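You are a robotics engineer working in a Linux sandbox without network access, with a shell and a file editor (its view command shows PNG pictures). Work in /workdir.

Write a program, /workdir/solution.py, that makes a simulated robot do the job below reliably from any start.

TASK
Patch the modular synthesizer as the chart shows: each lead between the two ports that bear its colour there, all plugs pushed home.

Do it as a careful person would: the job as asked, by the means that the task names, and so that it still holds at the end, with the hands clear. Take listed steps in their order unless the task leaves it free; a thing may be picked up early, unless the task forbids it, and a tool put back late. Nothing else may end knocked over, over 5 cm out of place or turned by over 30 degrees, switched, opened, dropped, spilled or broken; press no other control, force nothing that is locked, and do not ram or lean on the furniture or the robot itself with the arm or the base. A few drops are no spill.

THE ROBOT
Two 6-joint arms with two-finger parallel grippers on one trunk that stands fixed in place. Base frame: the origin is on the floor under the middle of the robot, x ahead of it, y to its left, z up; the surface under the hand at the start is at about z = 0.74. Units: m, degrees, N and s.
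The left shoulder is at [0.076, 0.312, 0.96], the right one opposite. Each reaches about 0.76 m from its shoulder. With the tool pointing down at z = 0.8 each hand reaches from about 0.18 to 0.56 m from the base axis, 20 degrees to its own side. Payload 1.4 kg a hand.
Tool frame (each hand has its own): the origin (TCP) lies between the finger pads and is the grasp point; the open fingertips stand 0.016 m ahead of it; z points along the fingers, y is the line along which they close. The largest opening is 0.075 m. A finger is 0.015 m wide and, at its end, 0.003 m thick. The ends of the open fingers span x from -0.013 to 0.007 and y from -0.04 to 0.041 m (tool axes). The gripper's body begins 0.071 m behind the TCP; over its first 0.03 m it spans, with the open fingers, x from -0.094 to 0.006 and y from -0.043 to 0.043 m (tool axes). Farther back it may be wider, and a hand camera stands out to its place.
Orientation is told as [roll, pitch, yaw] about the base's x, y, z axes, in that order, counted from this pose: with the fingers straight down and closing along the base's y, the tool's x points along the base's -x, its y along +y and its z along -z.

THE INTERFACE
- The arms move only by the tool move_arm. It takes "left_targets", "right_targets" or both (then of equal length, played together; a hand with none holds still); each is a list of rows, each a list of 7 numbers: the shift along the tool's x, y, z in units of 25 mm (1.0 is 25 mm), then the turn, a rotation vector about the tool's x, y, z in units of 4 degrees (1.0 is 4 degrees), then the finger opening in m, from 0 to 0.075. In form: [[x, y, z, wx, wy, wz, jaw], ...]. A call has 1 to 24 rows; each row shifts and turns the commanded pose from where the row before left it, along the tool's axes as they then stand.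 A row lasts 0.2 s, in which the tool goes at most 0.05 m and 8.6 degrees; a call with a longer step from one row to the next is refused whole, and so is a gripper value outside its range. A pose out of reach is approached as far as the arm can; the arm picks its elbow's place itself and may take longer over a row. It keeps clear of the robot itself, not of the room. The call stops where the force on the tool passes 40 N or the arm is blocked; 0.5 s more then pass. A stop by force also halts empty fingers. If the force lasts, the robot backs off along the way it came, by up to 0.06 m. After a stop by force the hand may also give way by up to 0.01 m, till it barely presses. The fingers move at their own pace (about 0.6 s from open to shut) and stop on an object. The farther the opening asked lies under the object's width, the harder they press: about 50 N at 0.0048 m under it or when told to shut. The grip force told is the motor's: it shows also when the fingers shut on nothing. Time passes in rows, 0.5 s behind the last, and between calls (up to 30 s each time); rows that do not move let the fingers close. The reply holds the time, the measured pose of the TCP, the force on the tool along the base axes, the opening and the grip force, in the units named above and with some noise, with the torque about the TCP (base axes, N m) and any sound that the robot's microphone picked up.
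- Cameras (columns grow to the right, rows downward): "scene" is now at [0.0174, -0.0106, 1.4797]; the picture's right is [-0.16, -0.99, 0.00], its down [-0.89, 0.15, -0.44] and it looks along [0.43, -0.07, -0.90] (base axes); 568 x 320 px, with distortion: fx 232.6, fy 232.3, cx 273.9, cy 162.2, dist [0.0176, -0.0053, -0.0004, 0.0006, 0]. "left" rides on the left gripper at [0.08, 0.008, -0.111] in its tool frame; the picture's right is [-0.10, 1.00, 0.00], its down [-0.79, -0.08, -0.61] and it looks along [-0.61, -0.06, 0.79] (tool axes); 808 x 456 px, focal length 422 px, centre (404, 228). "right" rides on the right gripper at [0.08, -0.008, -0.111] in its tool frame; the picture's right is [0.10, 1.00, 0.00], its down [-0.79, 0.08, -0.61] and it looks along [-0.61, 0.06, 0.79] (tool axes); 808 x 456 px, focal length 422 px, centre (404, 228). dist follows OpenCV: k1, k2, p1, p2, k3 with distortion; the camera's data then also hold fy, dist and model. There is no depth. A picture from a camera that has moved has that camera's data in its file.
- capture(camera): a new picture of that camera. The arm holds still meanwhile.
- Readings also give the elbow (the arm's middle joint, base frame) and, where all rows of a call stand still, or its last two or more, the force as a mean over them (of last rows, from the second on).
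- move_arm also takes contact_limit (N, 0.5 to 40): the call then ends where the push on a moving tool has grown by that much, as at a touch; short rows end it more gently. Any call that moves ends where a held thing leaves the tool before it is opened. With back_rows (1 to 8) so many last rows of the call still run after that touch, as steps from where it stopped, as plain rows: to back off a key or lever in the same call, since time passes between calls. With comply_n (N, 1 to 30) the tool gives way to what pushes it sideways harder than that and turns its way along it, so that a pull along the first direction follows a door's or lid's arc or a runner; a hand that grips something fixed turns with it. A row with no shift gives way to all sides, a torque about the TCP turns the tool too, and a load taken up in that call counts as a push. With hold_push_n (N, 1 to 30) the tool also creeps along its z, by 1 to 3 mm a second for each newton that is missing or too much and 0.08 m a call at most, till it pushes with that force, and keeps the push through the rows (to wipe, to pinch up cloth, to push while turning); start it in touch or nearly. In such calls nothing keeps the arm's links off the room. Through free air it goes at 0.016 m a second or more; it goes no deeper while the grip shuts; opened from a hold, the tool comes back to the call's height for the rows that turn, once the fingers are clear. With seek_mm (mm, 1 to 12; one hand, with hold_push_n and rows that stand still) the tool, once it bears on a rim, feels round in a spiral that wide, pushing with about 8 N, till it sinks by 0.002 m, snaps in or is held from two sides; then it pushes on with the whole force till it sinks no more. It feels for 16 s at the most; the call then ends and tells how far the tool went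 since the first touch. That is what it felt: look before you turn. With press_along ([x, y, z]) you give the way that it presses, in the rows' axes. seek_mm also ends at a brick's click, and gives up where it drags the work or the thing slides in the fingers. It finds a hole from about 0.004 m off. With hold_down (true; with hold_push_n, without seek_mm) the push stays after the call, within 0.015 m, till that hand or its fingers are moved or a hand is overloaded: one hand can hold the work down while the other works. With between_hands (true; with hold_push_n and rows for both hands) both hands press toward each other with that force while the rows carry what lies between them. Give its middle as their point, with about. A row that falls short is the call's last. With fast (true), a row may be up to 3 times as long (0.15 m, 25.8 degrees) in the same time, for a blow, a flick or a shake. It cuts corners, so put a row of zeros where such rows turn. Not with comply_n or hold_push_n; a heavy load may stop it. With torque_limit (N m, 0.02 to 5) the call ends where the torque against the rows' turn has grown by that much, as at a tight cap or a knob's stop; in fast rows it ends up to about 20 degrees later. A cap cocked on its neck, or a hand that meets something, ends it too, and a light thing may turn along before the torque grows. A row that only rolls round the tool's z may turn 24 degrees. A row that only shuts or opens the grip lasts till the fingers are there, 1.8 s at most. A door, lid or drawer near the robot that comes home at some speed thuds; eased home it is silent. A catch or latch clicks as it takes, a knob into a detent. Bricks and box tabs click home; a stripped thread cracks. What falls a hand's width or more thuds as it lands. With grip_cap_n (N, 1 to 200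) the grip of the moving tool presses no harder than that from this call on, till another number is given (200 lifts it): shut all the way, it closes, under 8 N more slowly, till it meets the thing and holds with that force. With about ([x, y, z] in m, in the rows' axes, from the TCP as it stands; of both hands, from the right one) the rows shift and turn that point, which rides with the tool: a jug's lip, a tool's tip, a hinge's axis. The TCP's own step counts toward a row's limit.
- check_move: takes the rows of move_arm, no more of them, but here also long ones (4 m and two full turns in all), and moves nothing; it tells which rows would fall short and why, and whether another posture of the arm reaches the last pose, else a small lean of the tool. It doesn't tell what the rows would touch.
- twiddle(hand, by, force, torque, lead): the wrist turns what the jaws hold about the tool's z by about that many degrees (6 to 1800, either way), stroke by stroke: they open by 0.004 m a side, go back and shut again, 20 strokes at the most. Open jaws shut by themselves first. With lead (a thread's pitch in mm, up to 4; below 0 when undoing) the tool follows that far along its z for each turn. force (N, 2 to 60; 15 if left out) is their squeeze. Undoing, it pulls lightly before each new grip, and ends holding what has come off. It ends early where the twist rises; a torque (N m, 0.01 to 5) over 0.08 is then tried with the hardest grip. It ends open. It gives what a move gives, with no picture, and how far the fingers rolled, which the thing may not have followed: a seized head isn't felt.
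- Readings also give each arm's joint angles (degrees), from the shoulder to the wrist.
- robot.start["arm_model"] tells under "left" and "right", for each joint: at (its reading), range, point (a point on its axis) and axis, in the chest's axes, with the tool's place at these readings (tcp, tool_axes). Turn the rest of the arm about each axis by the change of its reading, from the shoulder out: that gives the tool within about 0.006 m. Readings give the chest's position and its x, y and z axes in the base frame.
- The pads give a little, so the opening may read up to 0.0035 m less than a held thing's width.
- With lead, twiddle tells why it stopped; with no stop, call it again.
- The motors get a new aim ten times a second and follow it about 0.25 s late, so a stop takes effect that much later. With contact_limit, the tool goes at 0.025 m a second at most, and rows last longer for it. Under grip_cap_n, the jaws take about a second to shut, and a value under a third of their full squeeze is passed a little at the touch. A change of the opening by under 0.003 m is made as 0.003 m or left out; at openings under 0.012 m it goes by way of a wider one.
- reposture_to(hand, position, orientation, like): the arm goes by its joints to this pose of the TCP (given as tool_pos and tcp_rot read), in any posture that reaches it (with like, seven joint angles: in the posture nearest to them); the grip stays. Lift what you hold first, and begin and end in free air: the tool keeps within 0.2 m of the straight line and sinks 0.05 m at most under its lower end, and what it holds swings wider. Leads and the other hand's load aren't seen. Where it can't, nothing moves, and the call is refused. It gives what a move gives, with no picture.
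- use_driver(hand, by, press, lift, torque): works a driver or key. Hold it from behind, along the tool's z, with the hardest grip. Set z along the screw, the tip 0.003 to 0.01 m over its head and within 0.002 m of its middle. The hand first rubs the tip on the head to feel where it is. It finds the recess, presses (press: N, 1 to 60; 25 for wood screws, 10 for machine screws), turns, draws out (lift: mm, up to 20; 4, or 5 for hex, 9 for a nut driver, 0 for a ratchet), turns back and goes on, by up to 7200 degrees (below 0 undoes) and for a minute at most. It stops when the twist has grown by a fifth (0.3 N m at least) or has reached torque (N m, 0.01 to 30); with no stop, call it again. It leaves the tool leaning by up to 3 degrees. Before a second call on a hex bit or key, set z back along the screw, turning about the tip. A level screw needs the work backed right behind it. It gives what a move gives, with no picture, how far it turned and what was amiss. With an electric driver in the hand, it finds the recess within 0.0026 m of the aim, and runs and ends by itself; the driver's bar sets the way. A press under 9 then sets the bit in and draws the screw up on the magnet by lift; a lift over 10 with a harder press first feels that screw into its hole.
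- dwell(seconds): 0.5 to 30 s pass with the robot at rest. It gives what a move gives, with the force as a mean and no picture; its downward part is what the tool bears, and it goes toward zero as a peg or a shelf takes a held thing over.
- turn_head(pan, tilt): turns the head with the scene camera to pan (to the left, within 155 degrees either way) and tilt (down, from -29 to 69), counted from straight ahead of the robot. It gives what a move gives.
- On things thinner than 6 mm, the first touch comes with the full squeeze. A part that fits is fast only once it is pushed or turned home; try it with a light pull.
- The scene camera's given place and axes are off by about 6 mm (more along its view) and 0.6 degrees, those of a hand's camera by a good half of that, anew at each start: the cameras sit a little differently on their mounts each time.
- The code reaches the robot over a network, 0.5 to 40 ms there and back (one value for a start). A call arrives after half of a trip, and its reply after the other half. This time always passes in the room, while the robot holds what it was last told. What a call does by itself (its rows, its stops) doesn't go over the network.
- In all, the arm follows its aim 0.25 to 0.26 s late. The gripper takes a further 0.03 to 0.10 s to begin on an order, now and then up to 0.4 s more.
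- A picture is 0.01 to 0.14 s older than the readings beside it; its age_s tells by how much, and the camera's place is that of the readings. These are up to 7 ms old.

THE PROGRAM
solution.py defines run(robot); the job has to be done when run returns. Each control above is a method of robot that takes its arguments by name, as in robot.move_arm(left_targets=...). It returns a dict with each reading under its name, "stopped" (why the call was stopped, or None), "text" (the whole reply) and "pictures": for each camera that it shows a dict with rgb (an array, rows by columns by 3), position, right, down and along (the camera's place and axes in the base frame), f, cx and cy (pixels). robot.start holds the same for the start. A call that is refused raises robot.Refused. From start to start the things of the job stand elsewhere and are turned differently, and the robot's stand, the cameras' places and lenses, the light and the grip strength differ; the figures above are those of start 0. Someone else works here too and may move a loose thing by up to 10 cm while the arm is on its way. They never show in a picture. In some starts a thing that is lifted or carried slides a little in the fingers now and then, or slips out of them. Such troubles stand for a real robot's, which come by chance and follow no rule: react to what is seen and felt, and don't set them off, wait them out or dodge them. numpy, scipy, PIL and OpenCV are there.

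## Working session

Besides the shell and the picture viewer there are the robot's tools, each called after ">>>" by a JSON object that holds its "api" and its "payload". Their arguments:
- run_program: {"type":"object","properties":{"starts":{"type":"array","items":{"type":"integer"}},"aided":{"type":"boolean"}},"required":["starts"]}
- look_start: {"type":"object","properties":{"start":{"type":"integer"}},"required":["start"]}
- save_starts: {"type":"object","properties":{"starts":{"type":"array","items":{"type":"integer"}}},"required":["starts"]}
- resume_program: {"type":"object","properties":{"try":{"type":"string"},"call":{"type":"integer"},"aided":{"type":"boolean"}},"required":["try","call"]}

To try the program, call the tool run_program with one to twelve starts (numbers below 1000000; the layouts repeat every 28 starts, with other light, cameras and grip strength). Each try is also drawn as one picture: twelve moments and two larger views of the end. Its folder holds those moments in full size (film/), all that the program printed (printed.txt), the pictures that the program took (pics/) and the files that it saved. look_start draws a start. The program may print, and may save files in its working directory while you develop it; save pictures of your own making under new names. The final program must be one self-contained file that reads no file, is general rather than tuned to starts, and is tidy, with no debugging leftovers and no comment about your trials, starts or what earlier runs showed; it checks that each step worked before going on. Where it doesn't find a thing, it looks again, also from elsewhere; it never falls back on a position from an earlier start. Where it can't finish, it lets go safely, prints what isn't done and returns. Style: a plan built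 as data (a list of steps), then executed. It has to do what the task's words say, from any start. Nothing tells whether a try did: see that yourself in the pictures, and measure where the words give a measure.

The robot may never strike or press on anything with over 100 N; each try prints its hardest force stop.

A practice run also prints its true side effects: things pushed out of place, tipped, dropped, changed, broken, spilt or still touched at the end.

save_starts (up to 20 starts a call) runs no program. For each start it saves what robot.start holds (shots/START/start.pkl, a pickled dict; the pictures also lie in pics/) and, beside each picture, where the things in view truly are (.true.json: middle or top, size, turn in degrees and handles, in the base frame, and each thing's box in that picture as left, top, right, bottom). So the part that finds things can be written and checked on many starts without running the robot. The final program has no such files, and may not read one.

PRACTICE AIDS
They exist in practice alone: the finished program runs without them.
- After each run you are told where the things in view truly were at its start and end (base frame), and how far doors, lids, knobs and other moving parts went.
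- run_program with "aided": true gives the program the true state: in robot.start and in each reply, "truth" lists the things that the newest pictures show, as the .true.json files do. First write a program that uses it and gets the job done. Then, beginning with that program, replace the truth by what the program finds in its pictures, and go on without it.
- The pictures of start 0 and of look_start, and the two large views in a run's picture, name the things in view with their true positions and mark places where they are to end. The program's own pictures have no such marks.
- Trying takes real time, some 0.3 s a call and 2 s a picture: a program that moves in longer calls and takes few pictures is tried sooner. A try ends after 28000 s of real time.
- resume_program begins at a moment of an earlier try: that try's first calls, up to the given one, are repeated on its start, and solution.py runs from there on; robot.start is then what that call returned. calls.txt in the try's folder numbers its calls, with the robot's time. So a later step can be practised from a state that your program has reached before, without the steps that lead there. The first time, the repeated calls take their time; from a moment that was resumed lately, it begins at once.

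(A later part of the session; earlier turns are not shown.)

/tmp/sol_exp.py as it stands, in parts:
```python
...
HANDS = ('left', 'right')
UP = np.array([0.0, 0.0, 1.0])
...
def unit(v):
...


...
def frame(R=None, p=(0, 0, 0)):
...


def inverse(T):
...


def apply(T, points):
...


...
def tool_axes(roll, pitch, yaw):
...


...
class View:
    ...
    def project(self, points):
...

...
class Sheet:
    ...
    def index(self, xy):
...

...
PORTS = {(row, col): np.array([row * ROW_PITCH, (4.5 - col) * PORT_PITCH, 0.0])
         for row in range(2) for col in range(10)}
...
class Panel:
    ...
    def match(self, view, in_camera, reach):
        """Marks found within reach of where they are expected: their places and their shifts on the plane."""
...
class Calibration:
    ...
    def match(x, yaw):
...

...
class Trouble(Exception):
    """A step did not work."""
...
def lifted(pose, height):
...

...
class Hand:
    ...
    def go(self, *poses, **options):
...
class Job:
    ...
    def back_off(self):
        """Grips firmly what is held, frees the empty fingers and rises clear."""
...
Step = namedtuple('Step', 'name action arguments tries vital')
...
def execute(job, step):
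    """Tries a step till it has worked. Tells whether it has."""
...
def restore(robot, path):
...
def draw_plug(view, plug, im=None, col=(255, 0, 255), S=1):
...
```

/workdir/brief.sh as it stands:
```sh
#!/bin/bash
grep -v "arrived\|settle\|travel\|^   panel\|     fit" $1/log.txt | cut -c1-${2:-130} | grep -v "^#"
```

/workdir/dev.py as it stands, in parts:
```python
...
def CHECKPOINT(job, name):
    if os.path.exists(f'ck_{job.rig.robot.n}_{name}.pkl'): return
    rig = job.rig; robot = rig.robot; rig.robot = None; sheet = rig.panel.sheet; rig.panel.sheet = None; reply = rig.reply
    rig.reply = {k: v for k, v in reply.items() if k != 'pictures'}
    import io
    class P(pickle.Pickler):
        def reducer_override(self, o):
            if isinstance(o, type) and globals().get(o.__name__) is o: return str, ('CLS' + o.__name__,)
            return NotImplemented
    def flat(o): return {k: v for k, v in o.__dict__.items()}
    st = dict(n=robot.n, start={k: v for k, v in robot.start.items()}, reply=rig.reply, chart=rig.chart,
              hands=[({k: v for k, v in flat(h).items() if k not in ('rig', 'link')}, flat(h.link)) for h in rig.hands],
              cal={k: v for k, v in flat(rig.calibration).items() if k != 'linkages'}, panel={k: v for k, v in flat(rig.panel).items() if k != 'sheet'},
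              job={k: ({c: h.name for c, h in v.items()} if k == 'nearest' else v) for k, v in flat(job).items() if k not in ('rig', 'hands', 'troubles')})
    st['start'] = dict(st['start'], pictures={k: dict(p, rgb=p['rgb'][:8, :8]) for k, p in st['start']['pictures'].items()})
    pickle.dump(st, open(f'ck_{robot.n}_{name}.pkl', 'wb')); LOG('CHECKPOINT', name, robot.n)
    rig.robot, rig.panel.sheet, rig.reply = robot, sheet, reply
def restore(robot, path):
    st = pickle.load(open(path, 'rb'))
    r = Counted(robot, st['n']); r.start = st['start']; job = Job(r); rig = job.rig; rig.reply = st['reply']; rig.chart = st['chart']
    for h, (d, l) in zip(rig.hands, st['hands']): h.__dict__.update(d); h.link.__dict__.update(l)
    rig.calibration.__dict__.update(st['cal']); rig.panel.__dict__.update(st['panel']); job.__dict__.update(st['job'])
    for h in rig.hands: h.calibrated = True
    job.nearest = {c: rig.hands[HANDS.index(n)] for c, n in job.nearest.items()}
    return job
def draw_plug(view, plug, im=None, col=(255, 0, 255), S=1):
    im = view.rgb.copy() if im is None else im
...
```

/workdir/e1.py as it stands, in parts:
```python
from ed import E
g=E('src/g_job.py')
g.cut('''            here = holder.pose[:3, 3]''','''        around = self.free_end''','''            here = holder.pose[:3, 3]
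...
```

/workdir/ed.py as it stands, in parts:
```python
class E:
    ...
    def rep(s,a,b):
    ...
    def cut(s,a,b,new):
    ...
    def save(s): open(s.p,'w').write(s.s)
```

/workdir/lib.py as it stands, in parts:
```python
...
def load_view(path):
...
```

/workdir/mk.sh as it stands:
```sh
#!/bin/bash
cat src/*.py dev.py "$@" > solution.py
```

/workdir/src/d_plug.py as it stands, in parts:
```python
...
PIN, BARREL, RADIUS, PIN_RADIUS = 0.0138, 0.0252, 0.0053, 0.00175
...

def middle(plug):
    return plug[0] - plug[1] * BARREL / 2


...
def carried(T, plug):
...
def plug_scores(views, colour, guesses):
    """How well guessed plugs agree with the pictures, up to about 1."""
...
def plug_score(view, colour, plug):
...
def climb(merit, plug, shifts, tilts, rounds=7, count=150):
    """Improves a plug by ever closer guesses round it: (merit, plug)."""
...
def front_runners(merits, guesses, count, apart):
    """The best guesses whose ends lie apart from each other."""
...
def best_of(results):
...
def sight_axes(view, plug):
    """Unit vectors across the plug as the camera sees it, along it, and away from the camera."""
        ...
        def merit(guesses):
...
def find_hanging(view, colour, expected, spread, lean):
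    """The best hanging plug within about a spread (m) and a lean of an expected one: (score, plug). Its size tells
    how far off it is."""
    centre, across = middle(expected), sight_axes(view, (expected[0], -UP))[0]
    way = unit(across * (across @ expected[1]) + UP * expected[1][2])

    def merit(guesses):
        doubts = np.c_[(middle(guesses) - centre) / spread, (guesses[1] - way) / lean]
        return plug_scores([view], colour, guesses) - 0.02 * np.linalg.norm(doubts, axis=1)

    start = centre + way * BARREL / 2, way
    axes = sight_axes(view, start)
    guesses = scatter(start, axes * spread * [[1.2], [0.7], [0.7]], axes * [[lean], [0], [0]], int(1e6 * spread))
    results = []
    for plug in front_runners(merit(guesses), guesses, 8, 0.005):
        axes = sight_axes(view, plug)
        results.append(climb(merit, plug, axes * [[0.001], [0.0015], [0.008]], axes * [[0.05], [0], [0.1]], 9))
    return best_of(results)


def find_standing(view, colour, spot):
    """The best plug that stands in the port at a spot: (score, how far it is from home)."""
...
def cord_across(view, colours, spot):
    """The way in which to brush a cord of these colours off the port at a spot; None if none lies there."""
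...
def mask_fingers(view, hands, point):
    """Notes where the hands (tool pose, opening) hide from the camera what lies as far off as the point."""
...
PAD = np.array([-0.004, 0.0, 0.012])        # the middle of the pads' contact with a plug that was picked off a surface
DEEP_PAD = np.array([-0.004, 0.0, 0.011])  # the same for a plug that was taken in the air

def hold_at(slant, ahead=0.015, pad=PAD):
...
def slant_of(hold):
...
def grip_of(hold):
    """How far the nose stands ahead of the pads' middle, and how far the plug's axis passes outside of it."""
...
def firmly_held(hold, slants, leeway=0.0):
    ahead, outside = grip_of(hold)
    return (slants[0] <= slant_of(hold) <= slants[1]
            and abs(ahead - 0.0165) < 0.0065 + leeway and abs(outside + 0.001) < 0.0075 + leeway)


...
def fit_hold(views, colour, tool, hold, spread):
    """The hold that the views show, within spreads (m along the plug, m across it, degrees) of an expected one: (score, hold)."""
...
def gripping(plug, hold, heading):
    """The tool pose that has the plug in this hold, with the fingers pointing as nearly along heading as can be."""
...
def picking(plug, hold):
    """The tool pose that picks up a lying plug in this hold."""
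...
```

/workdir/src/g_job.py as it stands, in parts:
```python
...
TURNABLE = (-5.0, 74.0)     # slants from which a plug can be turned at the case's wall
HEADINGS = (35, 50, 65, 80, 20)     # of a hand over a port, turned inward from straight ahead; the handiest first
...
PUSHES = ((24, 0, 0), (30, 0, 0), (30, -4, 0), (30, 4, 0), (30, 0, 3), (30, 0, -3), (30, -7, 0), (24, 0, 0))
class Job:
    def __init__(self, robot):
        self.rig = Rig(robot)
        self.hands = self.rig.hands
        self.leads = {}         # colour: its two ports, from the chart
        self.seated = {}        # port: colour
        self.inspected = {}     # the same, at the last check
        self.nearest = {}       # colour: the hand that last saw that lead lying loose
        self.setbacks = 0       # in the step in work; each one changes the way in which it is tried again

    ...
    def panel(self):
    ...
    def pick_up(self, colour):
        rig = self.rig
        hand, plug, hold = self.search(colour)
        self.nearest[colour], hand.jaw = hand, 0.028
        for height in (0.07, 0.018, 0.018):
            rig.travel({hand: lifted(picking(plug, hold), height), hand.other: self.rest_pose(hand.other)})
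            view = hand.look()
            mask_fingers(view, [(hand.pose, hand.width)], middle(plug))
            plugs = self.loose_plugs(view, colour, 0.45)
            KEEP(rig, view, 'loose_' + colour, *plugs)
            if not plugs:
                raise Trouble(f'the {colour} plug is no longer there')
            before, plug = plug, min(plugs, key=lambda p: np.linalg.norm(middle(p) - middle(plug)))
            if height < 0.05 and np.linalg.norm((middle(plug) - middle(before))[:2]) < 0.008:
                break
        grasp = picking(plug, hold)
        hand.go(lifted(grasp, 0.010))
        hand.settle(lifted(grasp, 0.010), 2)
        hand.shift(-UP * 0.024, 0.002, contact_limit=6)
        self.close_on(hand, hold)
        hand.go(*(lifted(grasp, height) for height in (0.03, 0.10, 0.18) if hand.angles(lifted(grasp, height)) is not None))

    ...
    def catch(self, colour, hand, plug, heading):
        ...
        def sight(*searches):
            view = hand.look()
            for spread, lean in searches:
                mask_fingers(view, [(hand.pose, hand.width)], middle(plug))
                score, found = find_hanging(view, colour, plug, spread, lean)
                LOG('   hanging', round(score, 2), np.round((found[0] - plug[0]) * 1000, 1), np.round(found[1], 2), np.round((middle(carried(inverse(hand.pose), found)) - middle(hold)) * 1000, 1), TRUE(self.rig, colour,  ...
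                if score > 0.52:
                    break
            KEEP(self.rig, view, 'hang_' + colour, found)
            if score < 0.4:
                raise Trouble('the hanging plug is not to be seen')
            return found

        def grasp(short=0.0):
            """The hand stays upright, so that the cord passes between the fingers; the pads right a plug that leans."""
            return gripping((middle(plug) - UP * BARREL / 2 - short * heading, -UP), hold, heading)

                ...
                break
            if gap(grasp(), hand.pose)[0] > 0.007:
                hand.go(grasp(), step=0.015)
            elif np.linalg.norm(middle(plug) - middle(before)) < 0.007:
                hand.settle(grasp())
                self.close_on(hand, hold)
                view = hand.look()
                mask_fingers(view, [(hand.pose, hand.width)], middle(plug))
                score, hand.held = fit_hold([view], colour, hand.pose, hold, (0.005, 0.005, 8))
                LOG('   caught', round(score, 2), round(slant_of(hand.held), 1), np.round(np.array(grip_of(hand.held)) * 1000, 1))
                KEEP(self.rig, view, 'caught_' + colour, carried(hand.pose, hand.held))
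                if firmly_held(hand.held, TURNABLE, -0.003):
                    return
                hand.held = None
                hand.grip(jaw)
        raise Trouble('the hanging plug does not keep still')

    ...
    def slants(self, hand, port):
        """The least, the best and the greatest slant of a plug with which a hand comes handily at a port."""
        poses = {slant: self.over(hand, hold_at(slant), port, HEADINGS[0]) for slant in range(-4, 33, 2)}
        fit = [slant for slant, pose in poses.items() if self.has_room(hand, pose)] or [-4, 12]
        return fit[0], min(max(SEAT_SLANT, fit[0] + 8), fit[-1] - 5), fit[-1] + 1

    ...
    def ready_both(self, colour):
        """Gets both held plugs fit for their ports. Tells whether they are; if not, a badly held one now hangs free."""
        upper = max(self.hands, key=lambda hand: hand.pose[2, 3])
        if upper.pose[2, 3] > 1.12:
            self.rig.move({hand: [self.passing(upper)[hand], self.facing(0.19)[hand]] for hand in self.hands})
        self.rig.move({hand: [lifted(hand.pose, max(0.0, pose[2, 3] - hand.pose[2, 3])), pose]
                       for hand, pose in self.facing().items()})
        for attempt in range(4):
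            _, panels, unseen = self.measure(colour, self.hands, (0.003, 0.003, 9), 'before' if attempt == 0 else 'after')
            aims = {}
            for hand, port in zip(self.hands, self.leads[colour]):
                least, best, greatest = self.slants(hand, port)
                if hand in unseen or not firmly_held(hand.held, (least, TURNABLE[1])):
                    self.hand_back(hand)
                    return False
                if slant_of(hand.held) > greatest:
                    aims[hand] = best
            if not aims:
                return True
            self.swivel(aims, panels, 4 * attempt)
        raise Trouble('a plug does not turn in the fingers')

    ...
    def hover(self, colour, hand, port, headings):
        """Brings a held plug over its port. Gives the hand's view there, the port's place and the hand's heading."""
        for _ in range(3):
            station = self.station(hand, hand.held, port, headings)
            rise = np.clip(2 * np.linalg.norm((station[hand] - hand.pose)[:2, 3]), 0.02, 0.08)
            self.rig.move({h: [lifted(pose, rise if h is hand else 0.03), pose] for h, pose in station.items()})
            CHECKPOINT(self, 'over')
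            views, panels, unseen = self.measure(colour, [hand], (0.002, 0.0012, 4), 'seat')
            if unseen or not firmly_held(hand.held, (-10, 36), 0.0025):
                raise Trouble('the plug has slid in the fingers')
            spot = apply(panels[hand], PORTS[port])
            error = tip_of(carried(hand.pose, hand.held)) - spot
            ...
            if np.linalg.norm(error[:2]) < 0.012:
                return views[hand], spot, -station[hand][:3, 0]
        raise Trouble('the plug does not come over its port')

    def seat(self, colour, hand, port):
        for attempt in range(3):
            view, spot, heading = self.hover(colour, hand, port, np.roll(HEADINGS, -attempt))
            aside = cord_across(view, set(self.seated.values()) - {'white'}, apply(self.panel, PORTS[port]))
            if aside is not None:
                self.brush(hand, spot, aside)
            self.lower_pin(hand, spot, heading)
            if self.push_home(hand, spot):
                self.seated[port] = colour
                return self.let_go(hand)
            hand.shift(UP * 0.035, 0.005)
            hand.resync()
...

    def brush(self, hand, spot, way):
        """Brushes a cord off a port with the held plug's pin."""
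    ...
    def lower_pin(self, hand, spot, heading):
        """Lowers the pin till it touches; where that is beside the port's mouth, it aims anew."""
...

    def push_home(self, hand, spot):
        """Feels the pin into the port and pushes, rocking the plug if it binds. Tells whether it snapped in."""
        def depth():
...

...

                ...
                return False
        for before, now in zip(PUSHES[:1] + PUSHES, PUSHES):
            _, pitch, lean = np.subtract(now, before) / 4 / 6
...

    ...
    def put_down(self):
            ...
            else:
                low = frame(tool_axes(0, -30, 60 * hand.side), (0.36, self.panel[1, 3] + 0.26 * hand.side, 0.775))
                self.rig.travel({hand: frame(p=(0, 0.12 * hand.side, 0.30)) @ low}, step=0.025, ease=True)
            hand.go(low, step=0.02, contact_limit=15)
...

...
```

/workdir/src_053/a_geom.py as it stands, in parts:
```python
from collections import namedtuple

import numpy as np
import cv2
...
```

View /workdir/view/a.png

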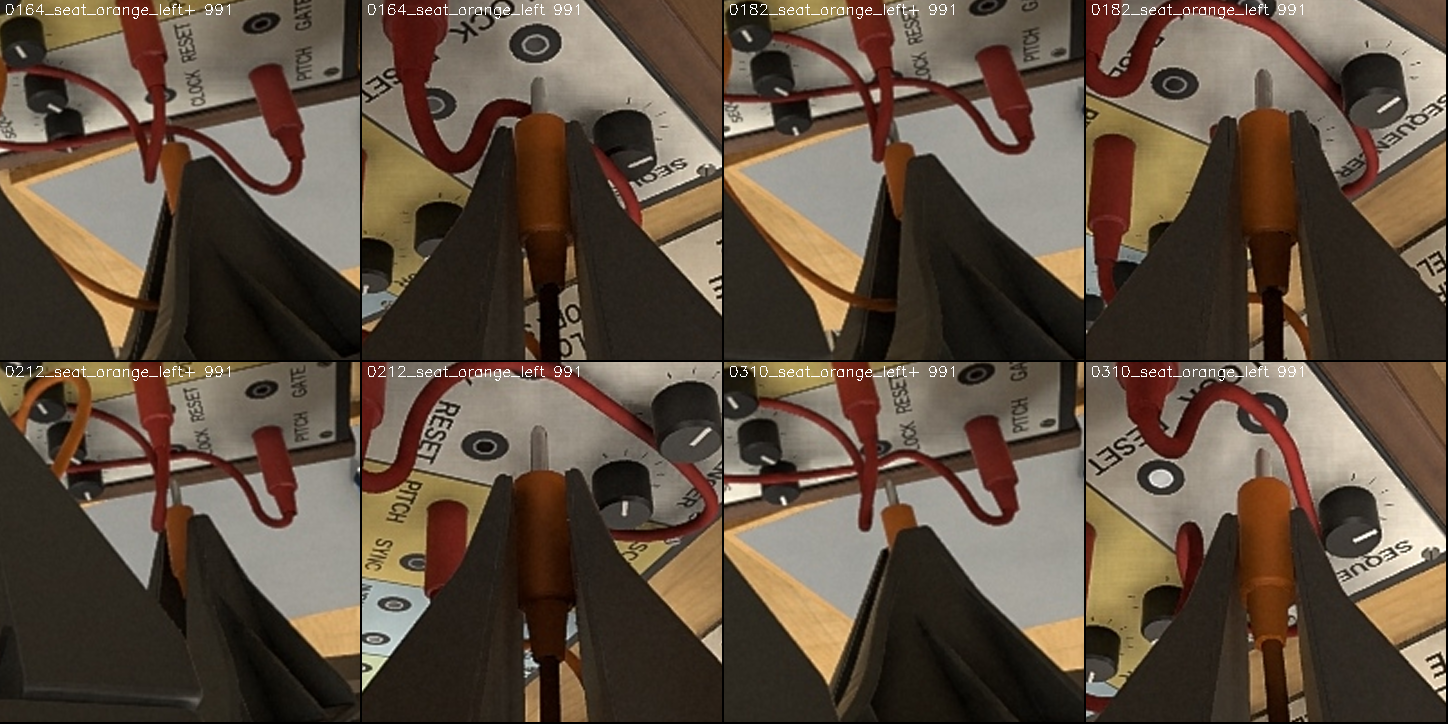

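```bash
cd /workdir && grep -h "hanging" runs/059*/log.txt runs/053*/log.txt | grep -v TROUBLE | awk '{print $2}' | sort -n | awk '{b=int($1*50)/50; c[b]++} END{for(k in c) print k, c[k]}' | sort -n | tr '\n' ';'; echo; python3 - <<'EOF'
from ed import E
e = E('src/d_plug.py')
e.rep('''    results = []
    for plug in front_runners(merit(guesses), guesses, 8, 0.005):
        axes = sight_axes(view, plug)
        results.append(climb(merit, plug, axes * [[0.001], [0.0015], [0.008]], axes * [[0.05], [0], [0.1]], 9))
    return best_of(results)
''', '''
    def refine(worth, plug, tip=0.0):
        axes = sight_axes(view, plug)
        tipped = unit(plug[1] + tip * axes[2])
        return climb(worth, (middle(plug) + tipped * BARREL / 2, tipped),
                     axes * [[0.001], [0.0015], [0.008]], axes * [[0.05], [0], [0.1]], 9)

    def gain(guesses):
        return plug_scores([view], colour, guesses) - plug_score(view, colour, upright) + score - 0.045

    score, upright = best_of(refine(merit, plug) for plug in front_runners(merit(guesses), guesses, 8, 0.005))
    score, (nose, way) = best_of([(score, upright)] + [refine(gain, upright, tip) for tip in (-0.8, 0.5, 1.0)])
    return score, (nose + sight_axes(view, upright)[2] * GLARE.get(colour, 0.0), way)
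''')
e.rep('''    """The best hanging plug within about a spread (m) and a lean of an expected one: (score, plug). Its size tells
    how far off it is."""''', '''    """The best hanging plug within about a spread (m) and a lean of an expected one: (score, plug). Its size tells
    how far off it is. A lean along the line of sight counts only where it fits clearly better."""''')
e.rep('''

def middle(plug):''', '''GLARE = {'white': 0.0045, 'yellow': 0.0017, 'green': 0.001}     # light plugs look larger, and so this much nearer (m)


def middle(plug):''')
e.rep("DEEP_PAD = np.array([-0.004, 0.0, 0.011])  # the same for a plug that was taken in the air",
      "DEEP_PAD = np.array([-0.0034, 0.0, 0.0098])     # the same for a plug that was taken in the air")
e.rep("abs(outside + 0.001) < 0.0075 + leeway", "abs(outside + 0.002) < 0.0085 + leeway")
e.save()

e = E('src/g_job.py')
e.rep("return gripping((middle(plug) - UP * BARREL / 2 - short * heading, -UP), hold, heading)",
      "return gripping((plug[0] - 0.0165 * (plug[1] + UP) - short * heading, -UP), hold, heading)")
e.rep('''                score, hand.held = fit_hold([view], colour, hand.pose, hold, (0.005, 0.005, 8))
''', '''                expected = hold_at(slant_of(carried(inverse(hand.pose), plug)), 0.0165, DEEP_PAD)
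                score, hand.held = fit_hold([view], colour, hand.pose, expected, (0.005, 0.005, 8))
''')
e.rep("if firmly_held(hand.held, TURNABLE, -0.003):", "if firmly_held(hand.held, TURNABLE, -0.002):")
e.rep("for slant in range(-4, 33, 2)}", "for slant in range(-4, 37, 2)}")
e.rep('''                if slant_of(hand.held) > greatest:
''', '''                at_edge = grip_of(hand.held)[1] > 0.004     # a further turn would push it off the pads
                if slant_of(hand.held) > (greatest if at_edge else min(greatest, 31)):
''')
e.rep("firmly_held(hand.held, (-10, 36), 0.0025)", "firmly_held(hand.held, (-10, 41), 0.002)")
e.rep('''        for attempt in range(3):
            view, spot, heading = self.hover(colour, hand, port, np.roll(HEADINGS, -attempt))
            aside = cord_across(view, set(self.seated.values()) - {'white'}, apply(self.panel, PORTS[port]))
            if aside is not None:
                self.brush(hand, spot, aside)
            self.lower_pin(hand, spot, heading)
            if self.push_home(hand, spot):
''', '''        for attempt in range(3):
            for sense in (1, -1, 1):
                view, spot, heading = self.hover(colour, hand, port, np.roll(HEADINGS, -attempt))
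                aside = cord_across(view, set(self.seated.values()) - {'white'}, apply(self.panel, PORTS[port]))
                if aside is None:
                    break
                self.brush(hand, spot, sense * aside)
            self.lower_pin(hand, spot, heading)
            if self.push_home(hand, spot, PUSHES if attempt else PUSHES[:4]):
''')
e.rep("    def push_home(self, hand, spot):", "    def push_home(self, hand, spot, pushes=PUSHES):")
e.rep("zip(PUSHES[:1] + PUSHES, PUSHES)", "zip(pushes[:1] + pushes, pushes)")
e.rep('''        self.nearest[colour], hand.jaw = hand, 0.028
''', '''        self.nearest[colour], hand.jaw = hand, (0.028, 0.019)[self.setbacks % 2]
''')
e.rep('''        grasp = picking(plug, hold)
        hand.go(lifted(grasp, 0.010))
''', '''        self.vacant[hand] = np.mean([middle(p)[0] for p in plugs])
        grasp = picking(plug, hold)
        hand.go(lifted(grasp, 0.010))
''')
e.rep('''        self.setbacks = 0 ''', '''        self.vacant = {}        # hand: how far ahead the lead lay that it last picked up
        self.setbacks = 0 ''')
e.rep('''                low = frame(tool_axes(0, -30, 60 * hand.side), (0.36, self.panel[1, 3] + 0.26 * hand.side, 0.775))
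''', '''                place = (self.vacant.get(hand, 0.36), self.panel[1, 3] + 0.26 * hand.side, 0.775)
                low = frame(tool_axes(0, -30, 70 * hand.side), place)
''')
e.save()
e = E('dev.py')
e.rep("if k == 'nearest' else v)", "if k == 'nearest' else {h.name: x for h, x in v.items()} if k == 'vacant' else v)")
e.rep("    return job\n", "    job.vacant = {rig.hands[HANDS.index(n)]: x for n, x in job.vacant.items()}\n    return job\n")
e.save()
EOF
grep -n "def find_hanging" -A32 src/d_plug.py
```

```text
0.06 1;0.12 2;0.14 7;0.16 3;0.18 2;0.2 1;0.22 2;0.26 1;0.28 2;0.3 2;0.32 2;0.34 2;0.36 3;0.38 4;0.4 3;0.42 4;0.44 2;0.46 2;0.48 1;0.52 3;0.54 8;0.56 12;0.6 4;0.62 13;0.64 21;0.66 23;0.68 37;0.7 76;0.72 81;0.74 62;0.76 39;0.78 22;0.8 14;0.82 5;
218:def find_hanging(view, colour, expected, spread, lean):
219-    """The best hanging plug within about a spread (m) and a lean of an expected one: (score, plug). Its size tells
220-    how far off it is. A lean along the line of sight counts only where it fits clearly better."""
221-    centre, across = middle(expected), sight_axes(view, (expected[0], -UP))[0]
222-    way = unit(across * (across @ expected[1]) + UP * expected[1][2])
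223-
224-    def merit(guesses):
225-        doubts = np.c_[(middle(guesses) - centre) / spread, (guesses[1] - way) / lean]
226-        return plug_scores([view], colour, guesses) - 0.02 * np.linalg.norm(doubts, axis=1)
227-
228-    start = centre + way * BARREL / 2, way
229-    axes = sight_axes(view, start)
230-    guesses = scatter(start, axes * spread * [[1.2], [0.7], [0.7]], axes * [[lean], [0], [0]], int(1e6 * spread))
231-
232-    def refine(worth, plug, tip=0.0):
233-        axes = sight_axes(view, plug)
234-        tipped = unit(plug[1] + tip * axes[2])
235-        return climb(worth, (middle(plug) + tipped * BARREL / 2, tipped),
236-                     axes * [[0.001], [0.0015], [0.008]], axes * [[0.05], [0], [0.1]], 9)
237-
238-    def gain(guesses):
239-        return plug_scores([view], colour, guesses) - plug_score(view, colour, upright) + score - 0.045
240-
241-    score, upright = best_of(refine(merit, plug) for plug in front_runners(merit(guesses), guesses, 8, 0.005))
242-    score, (nose, way) = best_of([(score, upright)] + [refine(gain, upright, tip) for tip in (-0.8, 0.5, 1.0)])
243-    return score, (nose + sight_axes(view, upright)[2] * GLARE.get(colour, 0.0), way)
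244-
245-
246-def find_standing(view, colour, spot):
247-    """The best plug that stands in the port at a spot: (score, how far it is from home)."""
248-    heights = np.arange(-0.001, 0.0105, 0.0005)
249-    scores = plug_scores([view], colour, (spot + np.outer(heights, UP), np.tile(-UP, (len(heights), 1))))
250-    scores -= 12 * np.abs(heights)
```

```bash
cd /workdir && python3 - <<'EOF'
from ed import E
e = E('src/d_plug.py')
e.cut("    def gain(guesses):", "def find_standing(", '''    score, plug = best_of(refine(merit, plug) for plug in front_runners(merit(guesses), guesses, 8, 0.005))
    clearer, tipped = best_of(refine(partial(plug_scores, [view], colour), plug, tip) for tip in (-0.8, 0.5, 1.0))
    gain = clearer - plug_score(view, colour, plug)
    if gain > 0.045:
        score, plug = score + gain, tipped
    return score, (plug[0] + sight_axes(view, plug)[2] * GLARE.get(colour, 0.0), plug[1])


''')
e.save()
e = E('src/a_geom.py'); e.rep("from collections import namedtuple\n", "from collections import namedtuple\nfrom functools import partial\n"); e.save()
e = E('src/g_job.py'); e.rep("            if score < 0.4:\n                raise Trouble('the hanging", "            if score < 0.47:\n                raise Trouble('the hanging"); e.save()
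EOF
cat > t55.py <<'EOF'
from lib import *
import sys, time
fs = sorted(glob.glob(sys.argv[1]))[::int(sys.argv[2])]
out=[]
for f in fs:
    v = load_view(f); colour = f.split('_')[-1][:-4].strip('+'); plug = v.meta['plugs'][0]
    t = min(v.meta['tools'], key=lambda t: np.linalg.norm(t[0][:3,3]-plug[0]))
    mask_fingers(v, [t], middle(plug))
    s, p = find_hanging(v, colour, plug, 0.008, 0.15)
    out.append(f"{s:.2f}@{slant_of(carried(inverse(t[0]), p)):.0f}")
print(' '.join(out))
EOF
python3 t55.py 'runs/059_start599986/v0[2-4]*_hang_yellow.pkl' 1;  python3 t55.py 'runs/059_start599986/v07*_hang_white.pkl' 1; python3 t55.py 'runs/059_start5999[89][0-5789]/v0*_hang_*.pkl' 2; python3 t55.py 'runs/053*/v0*_hang_*.pkl' 2
```

```text
0.72@71 0.65@68 0.65@63 0.67@64 0.62@13 0.63@17 0.66@17 0.65@73 0.58@68 0.63@81 0.64@16 0.62@22 0.63@22 0.73@14 0.69@16 0.64@21 0.72@21 0.62@18 0.66@21 0.68@71 0.63@19 0.64@21 0.11@60 0.16@65 0.59@75 0.60@102 0.08@70 0.21@60 0.19@63
0.40@63 0.41@67 0.45@75 0.44@62 0.34@62 0.40@65 0.42@14
0.71@73 0.71@63 0.61@62 0.71@63 0.77@55 0.72@63 0.77@63 0.71@68 0.73@65 0.74@64 0.77@73 0.75@63 0.73@62 0.75@63 0.67@61 0.77@70 0.67@63 0.70@63 0.67@51 0.73@62 0.80@63 0.68@64 0.70@65 0.75@63 0.73@66 0.58@64 0.73@60 0.71@63 0.62@62 0.79@72 0.70@64 0.75@62 0.72@66 0.72@66 0.70@63 0.74@62 0.68@63 0.78@66 0.73@69 0.71@63 0.67@59 0.72@62 0.68@61 0.69@62 0.74@63 0.72@62 0.69@68 0.72@64 0.74@72 0.61@65 0.66@66 0.64@63 0.50@63 0.54@64 0.73@64 0.73@63 0.65@63 0.79@73 0.71@64 0.74@62 0.81@64 0.69@62 0.70@66 0.80@64 0.78@62 0.72@63 0.72@63 0.66@62 0.65@65 0.72@63 0.72@64 0.77@62 0.70@59 0.67@64 0.78@63 0.82@72 0.63@65 0.61@64 0.73@64 0.72@62 0.69@63 0.59@72 0.67@53 0.71@69 0.79@57 0.70@65 0.76@63 0.77@66 0.71@63 0.72@63 0.77@63 0.72@63 0.76@65 0.70@68 0.72@63 0.72@63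 0.67@63 0.68@63 0.69@64 0.69@62 0.72@63 0.67@68 0.68@63 0.74@63 0.77@71 0.65@63 0.75@62 0.76@62 0.73@63 0.74@64 0.68@63 0.77@63 0.73@68 0.75@63 0.74@63 0.76@71 0.63@65
0.63@69 0.74@63 0.68@63 0.77@70 0.69@63 0.70@61 0.78@63 0.69@63 0.69@65 0.76@64 0.73@69 0.70@70 0.70@62 0.74@62 0.69@62 0.71@64 0.65@63 0.69@62 0.70@67 0.71@63 0.72@63 0.72@63 0.67@63 0.73@67 0.75@64 0.69@63 0.75@67 0.70@64 0.77@62 0.72@58 0.69@63 0.76@62 0.76@63 0.80@60 0.73@67 0.67@63 0.72@62 0.72@64 0.69@63 0.70@62 0.79@63 0.70@68 0.73@65 0.71@64 0.71@63 0.70@63 0.68@66 0.73@68 0.62@47 0.69@62 0.70@63 0.75@72 0.70@63 0.76@62 0.64@69 0.69@67 0.69@65 0.72@63 0.66@63 0.60@66 0.72@63 0.74@63 0.68@62 0.78@57 0.70@63 0.65@66 0.75@63 0.83@63 0.70@65 0.72@66 0.78@63 0.74@65 0.68@65
```

```bash
cd /workdir && cat > x2.py <<'EOF'

def run(robot):
    job = restore(robot, '/workdir/runs/059_start599986/ck_291_trouble.pkl'); rig = job.rig; L, R = job.hands
    job.back_off()
    execute(job, Step('patch', job.patch, ('yellow',), 3, True))
    execute(job, Step('take the hands clear', job.finish, (), 3, True))
EOF
./mk.sh x2.py
```

```text
(no output)
```

>>> {"api": "resume_program", "payload": {"try": "059_start599986", "call": 291}}

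```text
start 599986: the program ran to its end; ended at 473 s after 83 calls; force stops 0; side effects: none; picture: runs/060_start599986/film.png
truly, at the start (base frame, m): red patch lead middle [0.383, 0.348, 0.751]; red plug middle [0.345, 0.258, 0.754], turned 19.0 degrees; red plug middle [0.382, 0.25, 0.754], turned 78.0 degrees; orange patch lead middle [0.455, 0.334, 0.751]; orange plug middle [0.416, 0.243, 0.754], turned 26.0 degrees; orange plug middle [0.453, 0.235, 0.754], turned 149.0 degrees; yellow patch lead middle [0.389, -0.452, 0.751]; yellow plug middle [0.382, -0.354, 0.754], turned 85.0 degrees; yellow plug middle [0.42, -0.358, 0.754], turned 136.0 degrees; green patch lead middle [0.458, -0.461, 0.751]; green plug middle [0.451, -0.362, 0.754], turned 157.0 degrees; green plug middle [0.489, -0.367, 0.754], turned 14.0 degrees; blue patch lead middle [0.314, 0.364, 0.751]; blue plug middle [0.275, 0.273, 0.754], turned 26.0 degrees; blue plug middle [0.312, 0.265, 0.754], turned 38.0 degrees; purple patch lead middle [0.25, -0.435, 0.751]
truly, at the end (base frame, m): red patch lead middle [0.431, 0.075, 0.814]; orange patch lead middle [0.409, 0.027, 0.82]; yellow patch lead middle [0.291, -0.146, 0.769]; yellow plug middle [0.299, -0.133, 0.765], turned -26.0 degrees; yellow plug middle [0.346, -0.127, 0.797], turned 63.0 degrees; green patch lead middle [0.458, -0.461, 0.751]; green plug middle [0.451, -0.362, 0.755], turned 146.0 degrees; green plug middle [0.489, -0.367, 0.755], turned 18.0 degrees; blue patch lead middle [0.314, 0.364, 0.751]; blue plug middle [0.275, 0.273, 0.754], turned 117.0 degrees; blue plug middle [0.312, 0.265, 0.755], turned 13.0 degrees; purple patch lead middle [0.25, -0.435, 0.751]; purple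 plug middle [0.243, -0.337, 0.754], turned 96.0 degrees; purple plug middle [0.281, -0.342, 0.754], turned 140.0 degrees; white patch lead middle [0.319, -0.444, 0.751]; white plug middle [0.312, -0.345, 0.755], turned 157.0 degrees
Could not patch: the hanging plug is not to be seen.
```

```bash
cd /workdir && ./brief.sh runs/060_start599986 130; python3 show.py 060_start599986 '*hang*,*caught*' 5 500 456 0.58
```

```text
======= yellow
   hanging 0.59 [40.5 20.2 25.8] [ 0.18 -0.71 -0.68] [-38.6  47.2  73.3] 
   hanging 0.64 [-3.7  8.7 -0.7] [ 0.19 -0.73 -0.65] [-13.   -1.8  34.7] 
   hanging 0.63 [  4.1 -12.3   0.8] [ 0.17 -0.7  -0.69] [-6.2 -5.4 16.8] 
   hanging 0.62 [-2.5  4.2 -0.7] [ 0.17 -0.71 -0.68] [ 5.2 -1.2 -1.8] 
   hanging 0.67 [ 3.2 -6.   1.4] [ 0.17 -0.69 -0.71] [-5.4 -1.7  6.2] 
   hanging 0.67 [-0.2  0.9 -0.1] [ 0.15 -0.7  -0.7 ] [-4.8 -1.2  5.5] 
   caught 0.57 20.3 [15.4 -3.2]
CHECKPOINT taken 315
   hold left True [ 8.2 -0.1 18.3] 15.2 [  9.2 -10.1] tilt 2.5 
   hold right True [-1.8  0.3 27.3] 16.0 [15.3  2.1] tilt 3.3 
   hanging 0.12 [-15.4 -20.8   3.9] [-0.01  0.06 -1.  ] [-28.6 -25.2  98. ] 
   hanging 0.6 [87.7 53.  61.4] [ 0.41 -0.58 -0.7 ] [-66.4 100.6  54.5] 
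   hanging 0.08 [-28.9  -3.9   5.1] [-0.01  0.08 -1.  ] [-26.7 -28.3  38. ] 
   hanging 0.11 [-37.2 -19.5 -16.6] [-0.04 -0.26 -0.97] [ -9.5 -41.   53.1] 
TROUBLE the hanging plug is not to be seen
CHECKPOINT trouble 330
   hanging 0.62 [34.7 29.7 26.5] [-0.72 -0.06 -0.7 ] [-46.   55.5  90.1] 
   hanging 0.62 [ 21.7 -23.3   1.1] [ 0.08 -0.71 -0.7 ] [-29.3  -4.6  55.8] 
   hanging 0.64 [-1.9  6.7 -1.9] [ 0.18 -0.71 -0.68] [ 4.5  1.9 -0.3] 
   hanging 0.68 [-2.7  1.4  1.6] [ 0.11 -0.73 -0.68] [-4.5 -0.5 -0.9] 
   caught 0.57 24.7 [14.3 -6.7]
CHECKPOINT taken 350
   hold left True [10.5 -0.8 17.4] 20.7 [ 10.2 -11.7] tilt 8.3 
   hold right True [-1.6  0.3 26.7] 17.7 [14.7  2.2] tilt 5.0 
   hanging 0.18 [ 7.2 35.  -3.1] [ 0.12  0.   -0.99] [-9.7 30.  74.4] 
   hanging 0.16 [ 6.2 32.  -1. ] [ 0.05 -0.06 -1.  ] [-12.3  28.4  74.8] 
   hanging 0.35 [ 52.5 102.4  54.8] [-0.84  0.1  -0.54] [-52.6 117.6  44.6] 
TROUBLE the hanging plug is not to be seen
CHECKPOINT trouble 362
   hanging 0.15 [-56.6  -7.5   4.4] [-0.01  0.2  -0.98] [-25.8 -60.   82.1] 
   hanging 0.17 [ 25.4  48.2 -43.2] [ 0.03  0.1  -1.  ] [30.7 34.5 74.7] 
   hanging 0.16 [-6.3 10.1  6.9] [ 0.09 -0.09 -0.99] [-25.3  -6.9  74.5] 
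TROUBLE the hanging plug is not to be seen
CHECKPOINT trouble 369
======= take the hands clear
CHECKPOINT done 374
```

View /workdir/view/a.png

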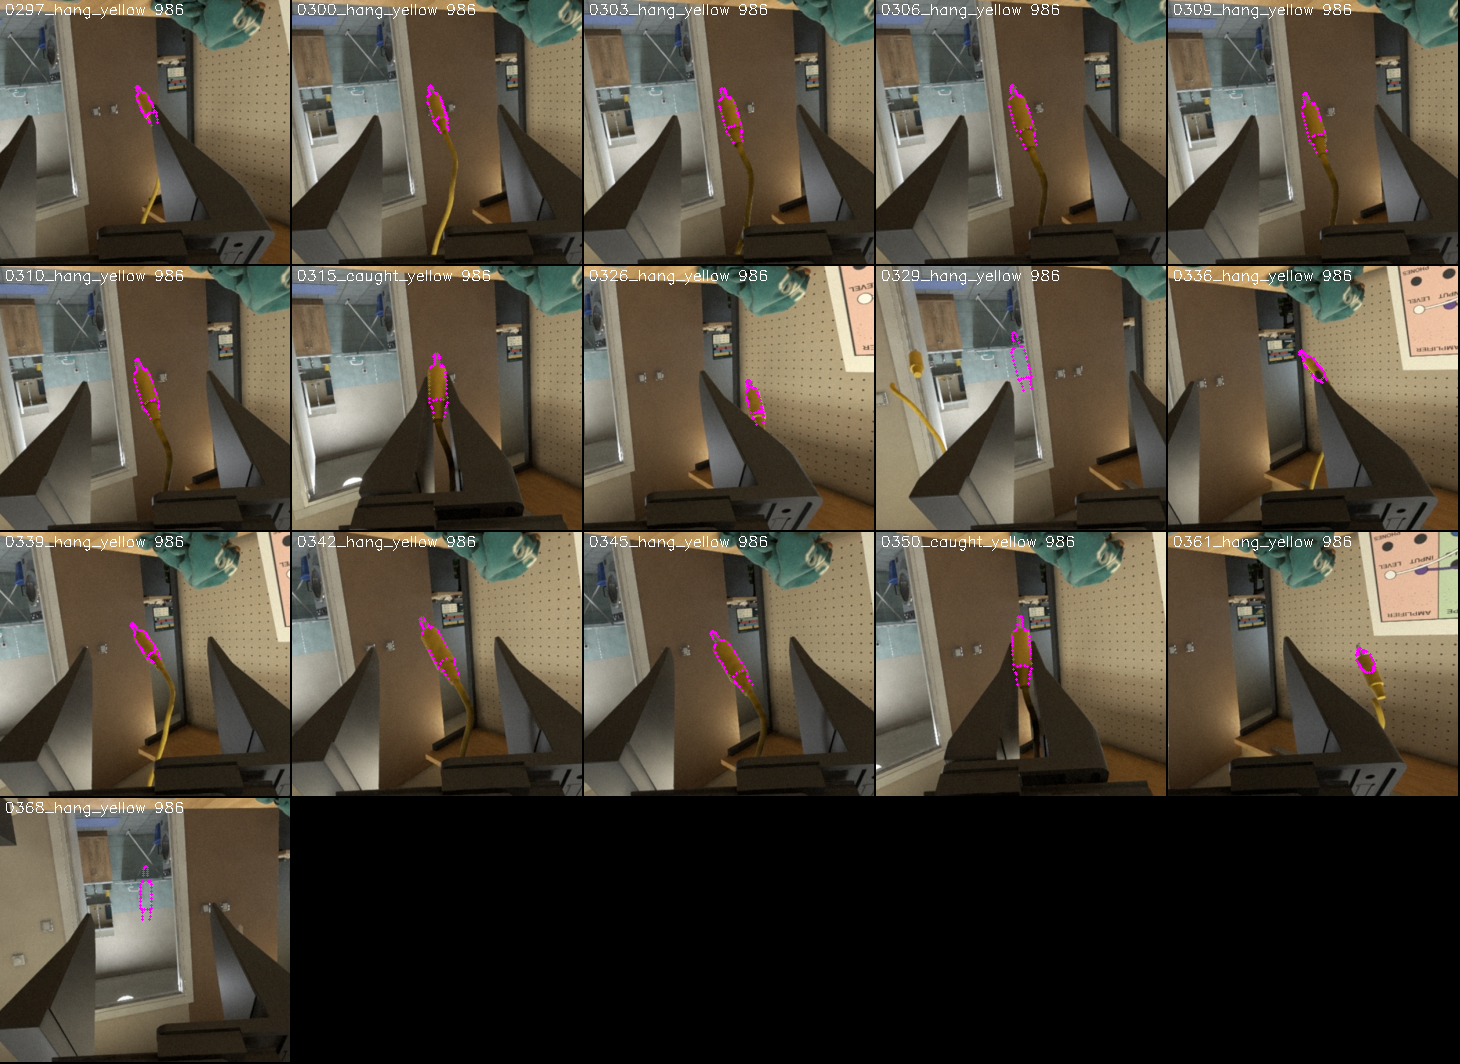

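```bash
cd /workdir && cat > t56.py <<'EOF'
import glob,re,sys
for d in sorted(sum((glob.glob(f'runs/{p}*') for p in sys.argv[1:]),[])):
    n=0; last=[]; out=[]
    for l in open(d+'/log.txt'):
        if l.startswith('======='):
            if n>1 or (n and d[5:8] in('049','050','051','052')): print(d[5:],col,' '.join(out)[:420])
            col=l.split()[1]; n=0; out=[]
        m=re.match(r'   hold (\w)\w+ \S+ \[.*?\] (\S+) \[(.*?)\]',l)
        if m: out.append(f"{m[1]}{float(m[2]):.0f}/{'/'.join(f'{float(x):.0f}' for x in m[3].split())}")
        if l.startswith('CHECKPOINT taken'): n+=1; out.append('TAKE')
        if l.startswith('CHECKPOINT wall'): out.append('W')
        if l.startswith('CHECKPOINT seated'): out.append('SEAT')
        if l.startswith('TROUBLE'): out.append('['+l[8:30].strip()+']')
EOF
python3 t56.py 050 051 052 053 059 060
```

```text
Traceback (most recent call last):
  File "/workdir/t56.py", line 6, in <module>
    if n>1 or (n and d[5:8] in('049','050','051','052')): print(d[5:],col,' '.join(out)[:420])
                                                                      ^^^
NameError: name 'col' is not defined
```

```bash
cd /workdir && sed -i 's/n=0; last=\[\]; out=\[\]/n=0; last=[]; out=[]; col=""/' t56.py; python3 t56.py 050 051 052 053 059 060; ./brief.sh runs/052* 110 | grep -v "short\|plug [a-z]* 0" | head -50
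```

```text
052_start500013  TAKE l76/19/1 r25/15/0
052_start500013 orange [a pose is out of reach] [a pose is out of reach] [a pose is out of reach] [a pose is out of reach] TAKE l68/19/-5 r67/16/4 W [a plug has slipped out] [the fingers did not cl] TAKE l41/16/-3 r44/18/-3 W l21/16/-1 r18/16/-2 l22/16/-0 SEAT r18/16/-2 SEAT
053_start500045 red TAKE l56/15/2 r60/14/-5 W l20/16/3 r23/12/8 TAKE l20/16/3 r31/12/-8 l21/16/3 SEAT r31/12/-8 SEAT
053_start500051 yellow TAKE l61/16/-0 r57/14/1 W [a plug has slipped out] TAKE l43/16/-2 r24/14/2 W l18/15/-0 r25/14/2 l18/15/-0 SEAT r25/14/2 SEAT
059_start599985 yellow TAKE l61/16/-1 r56/15/1 W [a plug has slipped out] TAKE l44/18/-1 r17/16/3 W l19/17/0 r18/16/3 l20/17/1 SEAT r18/16/3 SEAT
059_start599986 yellow TAKE l61/13/1 r56/14/1 W l33/13/6 r18/14/3 W l8/16/10 r18/15/3 TAKE l15/10/-9 r18/15/2 [the hanging plug is no] TAKE l15/10/-8 r17/15/2 TAKE l17/9/-11 r19/15/3 TAKE l32/11/-11 r16/15/2 TAKE l15/6/-12 r17/15/2 [the hanging plug is no] [the hanging plug is no] [the hanging plug is no] [the yellow plug is no] [the hanging plug is no] [the hanging plug is no]
059_start599991 orange TAKE l56/13/1 r60/14/-1 W l21/14/2 r24/14/2 l21/14/2 l25/11/2 l29/9/-0 [the plug does not go h] l30/9/-0 r25/14/2 TAKE l83/20/-4 r26/14/3 TAKE l58/19/-3 r25/14/2 W l15/16/-2 r25/14/2 l15/17/-2 SEAT r26/14/2 SEAT
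060_start599986 yellow TAKE l15/9/-10 r16/15/2 [the hanging plug is no] TAKE l21/10/-12 r18/15/2 [the hanging plug is no] [the hanging plug is no]
   hanging 0.27 [38.7 31.  22.8] [ 0.23  0.37 -0.9 ] [-39.2  44.6  75.7] 
   hanging 0.6 [38.4 38.7 24.8] [ 0.48  0.33 -0.81] [-36.1  45.6  67.4] 
   hanging 0.56 [ 5.2 -3.  -0.5] [ 0.42  0.4  -0.82] [-17.7   5.5  43.9] 
   hanging 0.59 [-0.2 -3.9 -0.2] [ 0.44  0.36 -0.82] [3.5 0.7 3.3] 
   caught 0.54 75.4 [20.4  0.2]
   hanging 0.59 [ 1.2 -0.4 -0.3] [ 0.46  0.37 -0.81] [-0.8  0.8  0.8] 
   caught 0.57 76.5 [21.6 -0.5]
   hanging 0.58 [ 0.9 -2.4 -0.1] [ 0.43  0.39 -0.81] [-0.5  0.4  2.6] 
   caught 0.53 58.5 [24.8 -3. ]
   hanging 0.58 [-1.4  4.3 -0.7] [ 0.4   0.39 -0.83] [ 2.2  0.8 -3.4] 
   caught 0.58 72.9 [18.9  0.1]
CHECKPOINT taken 205
None
   hold left True [13.9 -0.2 17.3] 76.5 [18.7  1. ] tilt 63.7 
   hold right True [ 2.1  0.1 26. ] 25.0 [15.3  0.4] tilt 12.9 
None
======= put the lead down
CHECKPOINT done 218
======= orange
   search: no pose in reach is clear
CHECKPOINT picked 236
TROUBLE a pose is out of reach
CHECKPOINT trouble 237
TROUBLE a pose is out of reach
CHECKPOINT trouble 241
TROUBLE a pose is out of reach
CHECKPOINT trouble 245
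TROUBLE a pose is out of reach
CHECKPOINT trouble 249
CHECKPOINT picked 272
   hanging 0.21 [ 4.8  8.7 18.8] [ 0.06 -0.24 -0.97] [-37.1  13.3  77.4] 
   hanging 0.62 [ 1.9 16.6 19.4] [ 0.35  0.65 -0.68] [-33.3   6.3  76.7] 
   hanging 0.62 [ 3.2 -2.2  0.1] [ 0.41  0.64 -0.65] [-19.8   0.8  44.1] 
   hanging 0.6 [ 2.2 -1.  -1. ] [ 0.53  0.53 -0.66] [0.4 2.5 4. ] 
   caught 0.54 53.9 [26.5 -8.2]
   hanging 0.65 [-10.2   7.5 -16. ] [ 0.27  0.37 -0.89] [15.   1.8 -4.9] 
   hanging 0.67 [ 0.6 -6.4  2.4] [ 0.24  0.38 -0.89] [-8.9 -2.1  4.7] 
   hanging 0.71 [-1.2  1.8 -1.8] [ 0.28  0.36 -0.89] [ 3.8  1.8 -0.5] 
   caught 0.55 65.7 [17.8 -2.7]
CHECKPOINT taken 304
   hold left True [15.2 -0.2 14.6] 67.6 [18.8 -4.9] tilt 55.3 
   hold right True [ 9.   0.4 21.7] 66.8 [15.8  3.8] tilt 54.0 
CHECKPOINT wall 310
TROUBLE a plug has slipped out
CHECKPOINT trouble 313
   hanging 0.22 [ -0.9  -9.1 -50.2] [-0.03 -0.11 -0.99] [ 26.7  -0.4 104.9] 
   hanging 0.5 [30.8 -7.5 54.6] [ 0.79  0.12 -0.6 ] [-64.1 -21.7  63.3] 
   hanging 0.57 [ 24.1 -23.2  51.7] [ 0.54 -0.45 -0.71] [-58.6 -20.6  55.8] 
   hanging 0.56 [ 4.1 12.4 -1.6] [ 0.65 -0.34 -0.68] [-20.9   0.8  50.8] 
   hanging 0.62 [-3.7 -5.1  0.1] [ 0.71 -0.24 -0.66] [ 4.9  3.3 -2.8] 
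```

```bash
cd /workdir && ls runs/060_start599986/ | grep "^v" | tr '\n' ' '; cat > t57.py <<'EOF'
from lib import *
import sys
ims=[]
for f in sys.argv[1:]:
    v=load_view(f); S=3; im=cv2.resize(v.rgb,None,fx=S,fy=S,interpolation=cv2.INTER_CUBIC)
    im=np.clip(im*1.5,0,255).astype(np.uint8)
    for p in v.meta['plugs']: draw_plug(v,p,im,S=S)
    c=v.project(middle(v.meta['plugs'][0])) if '+' in f else (404,220)
    ims.append(im[int(c[1]-90)*S:int(c[1]+90)*S,int(c[0]-55)*S:int(c[0]+55)*S,::-1])
cv2.imwrite('view/a.png',np.hstack(ims))
EOF
d=runs/060_start599986; python3 t57.py $d/v0310_hang* $d/v0315_caught* $d/v0320_before_yellow_left.pkl $d/v0320_before_yellow_left+.pkl
```

```text
v0297_hang_yellow.pkl v0300_hang_yellow.pkl v0303_hang_yellow.pkl v0306_hang_yellow.pkl v0309_hang_yellow.pkl v0310_hang_yellow.pkl v0315_caught_yellow.pkl v0320_before_yellow_left+.pkl v0320_before_yellow_left.pkl v0320_before_yellow_right+.pkl v0320_before_yellow_right.pkl v0326_hang_yellow.pkl v0329_hang_yellow.pkl v0336_hang_yellow.pkl v0339_hang_yellow.pkl v0342_hang_yellow.pkl v0345_hang_yellow.pkl v0350_caught_yellow.pkl v0355_before_yellow_left+.pkl v0355_before_yellow_left.pkl v0355_before_yellow_right+.pkl v0355_before_yellow_right.pkl v0361_hang_yellow.pkl v0368_hang_yellow.pkl 
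```

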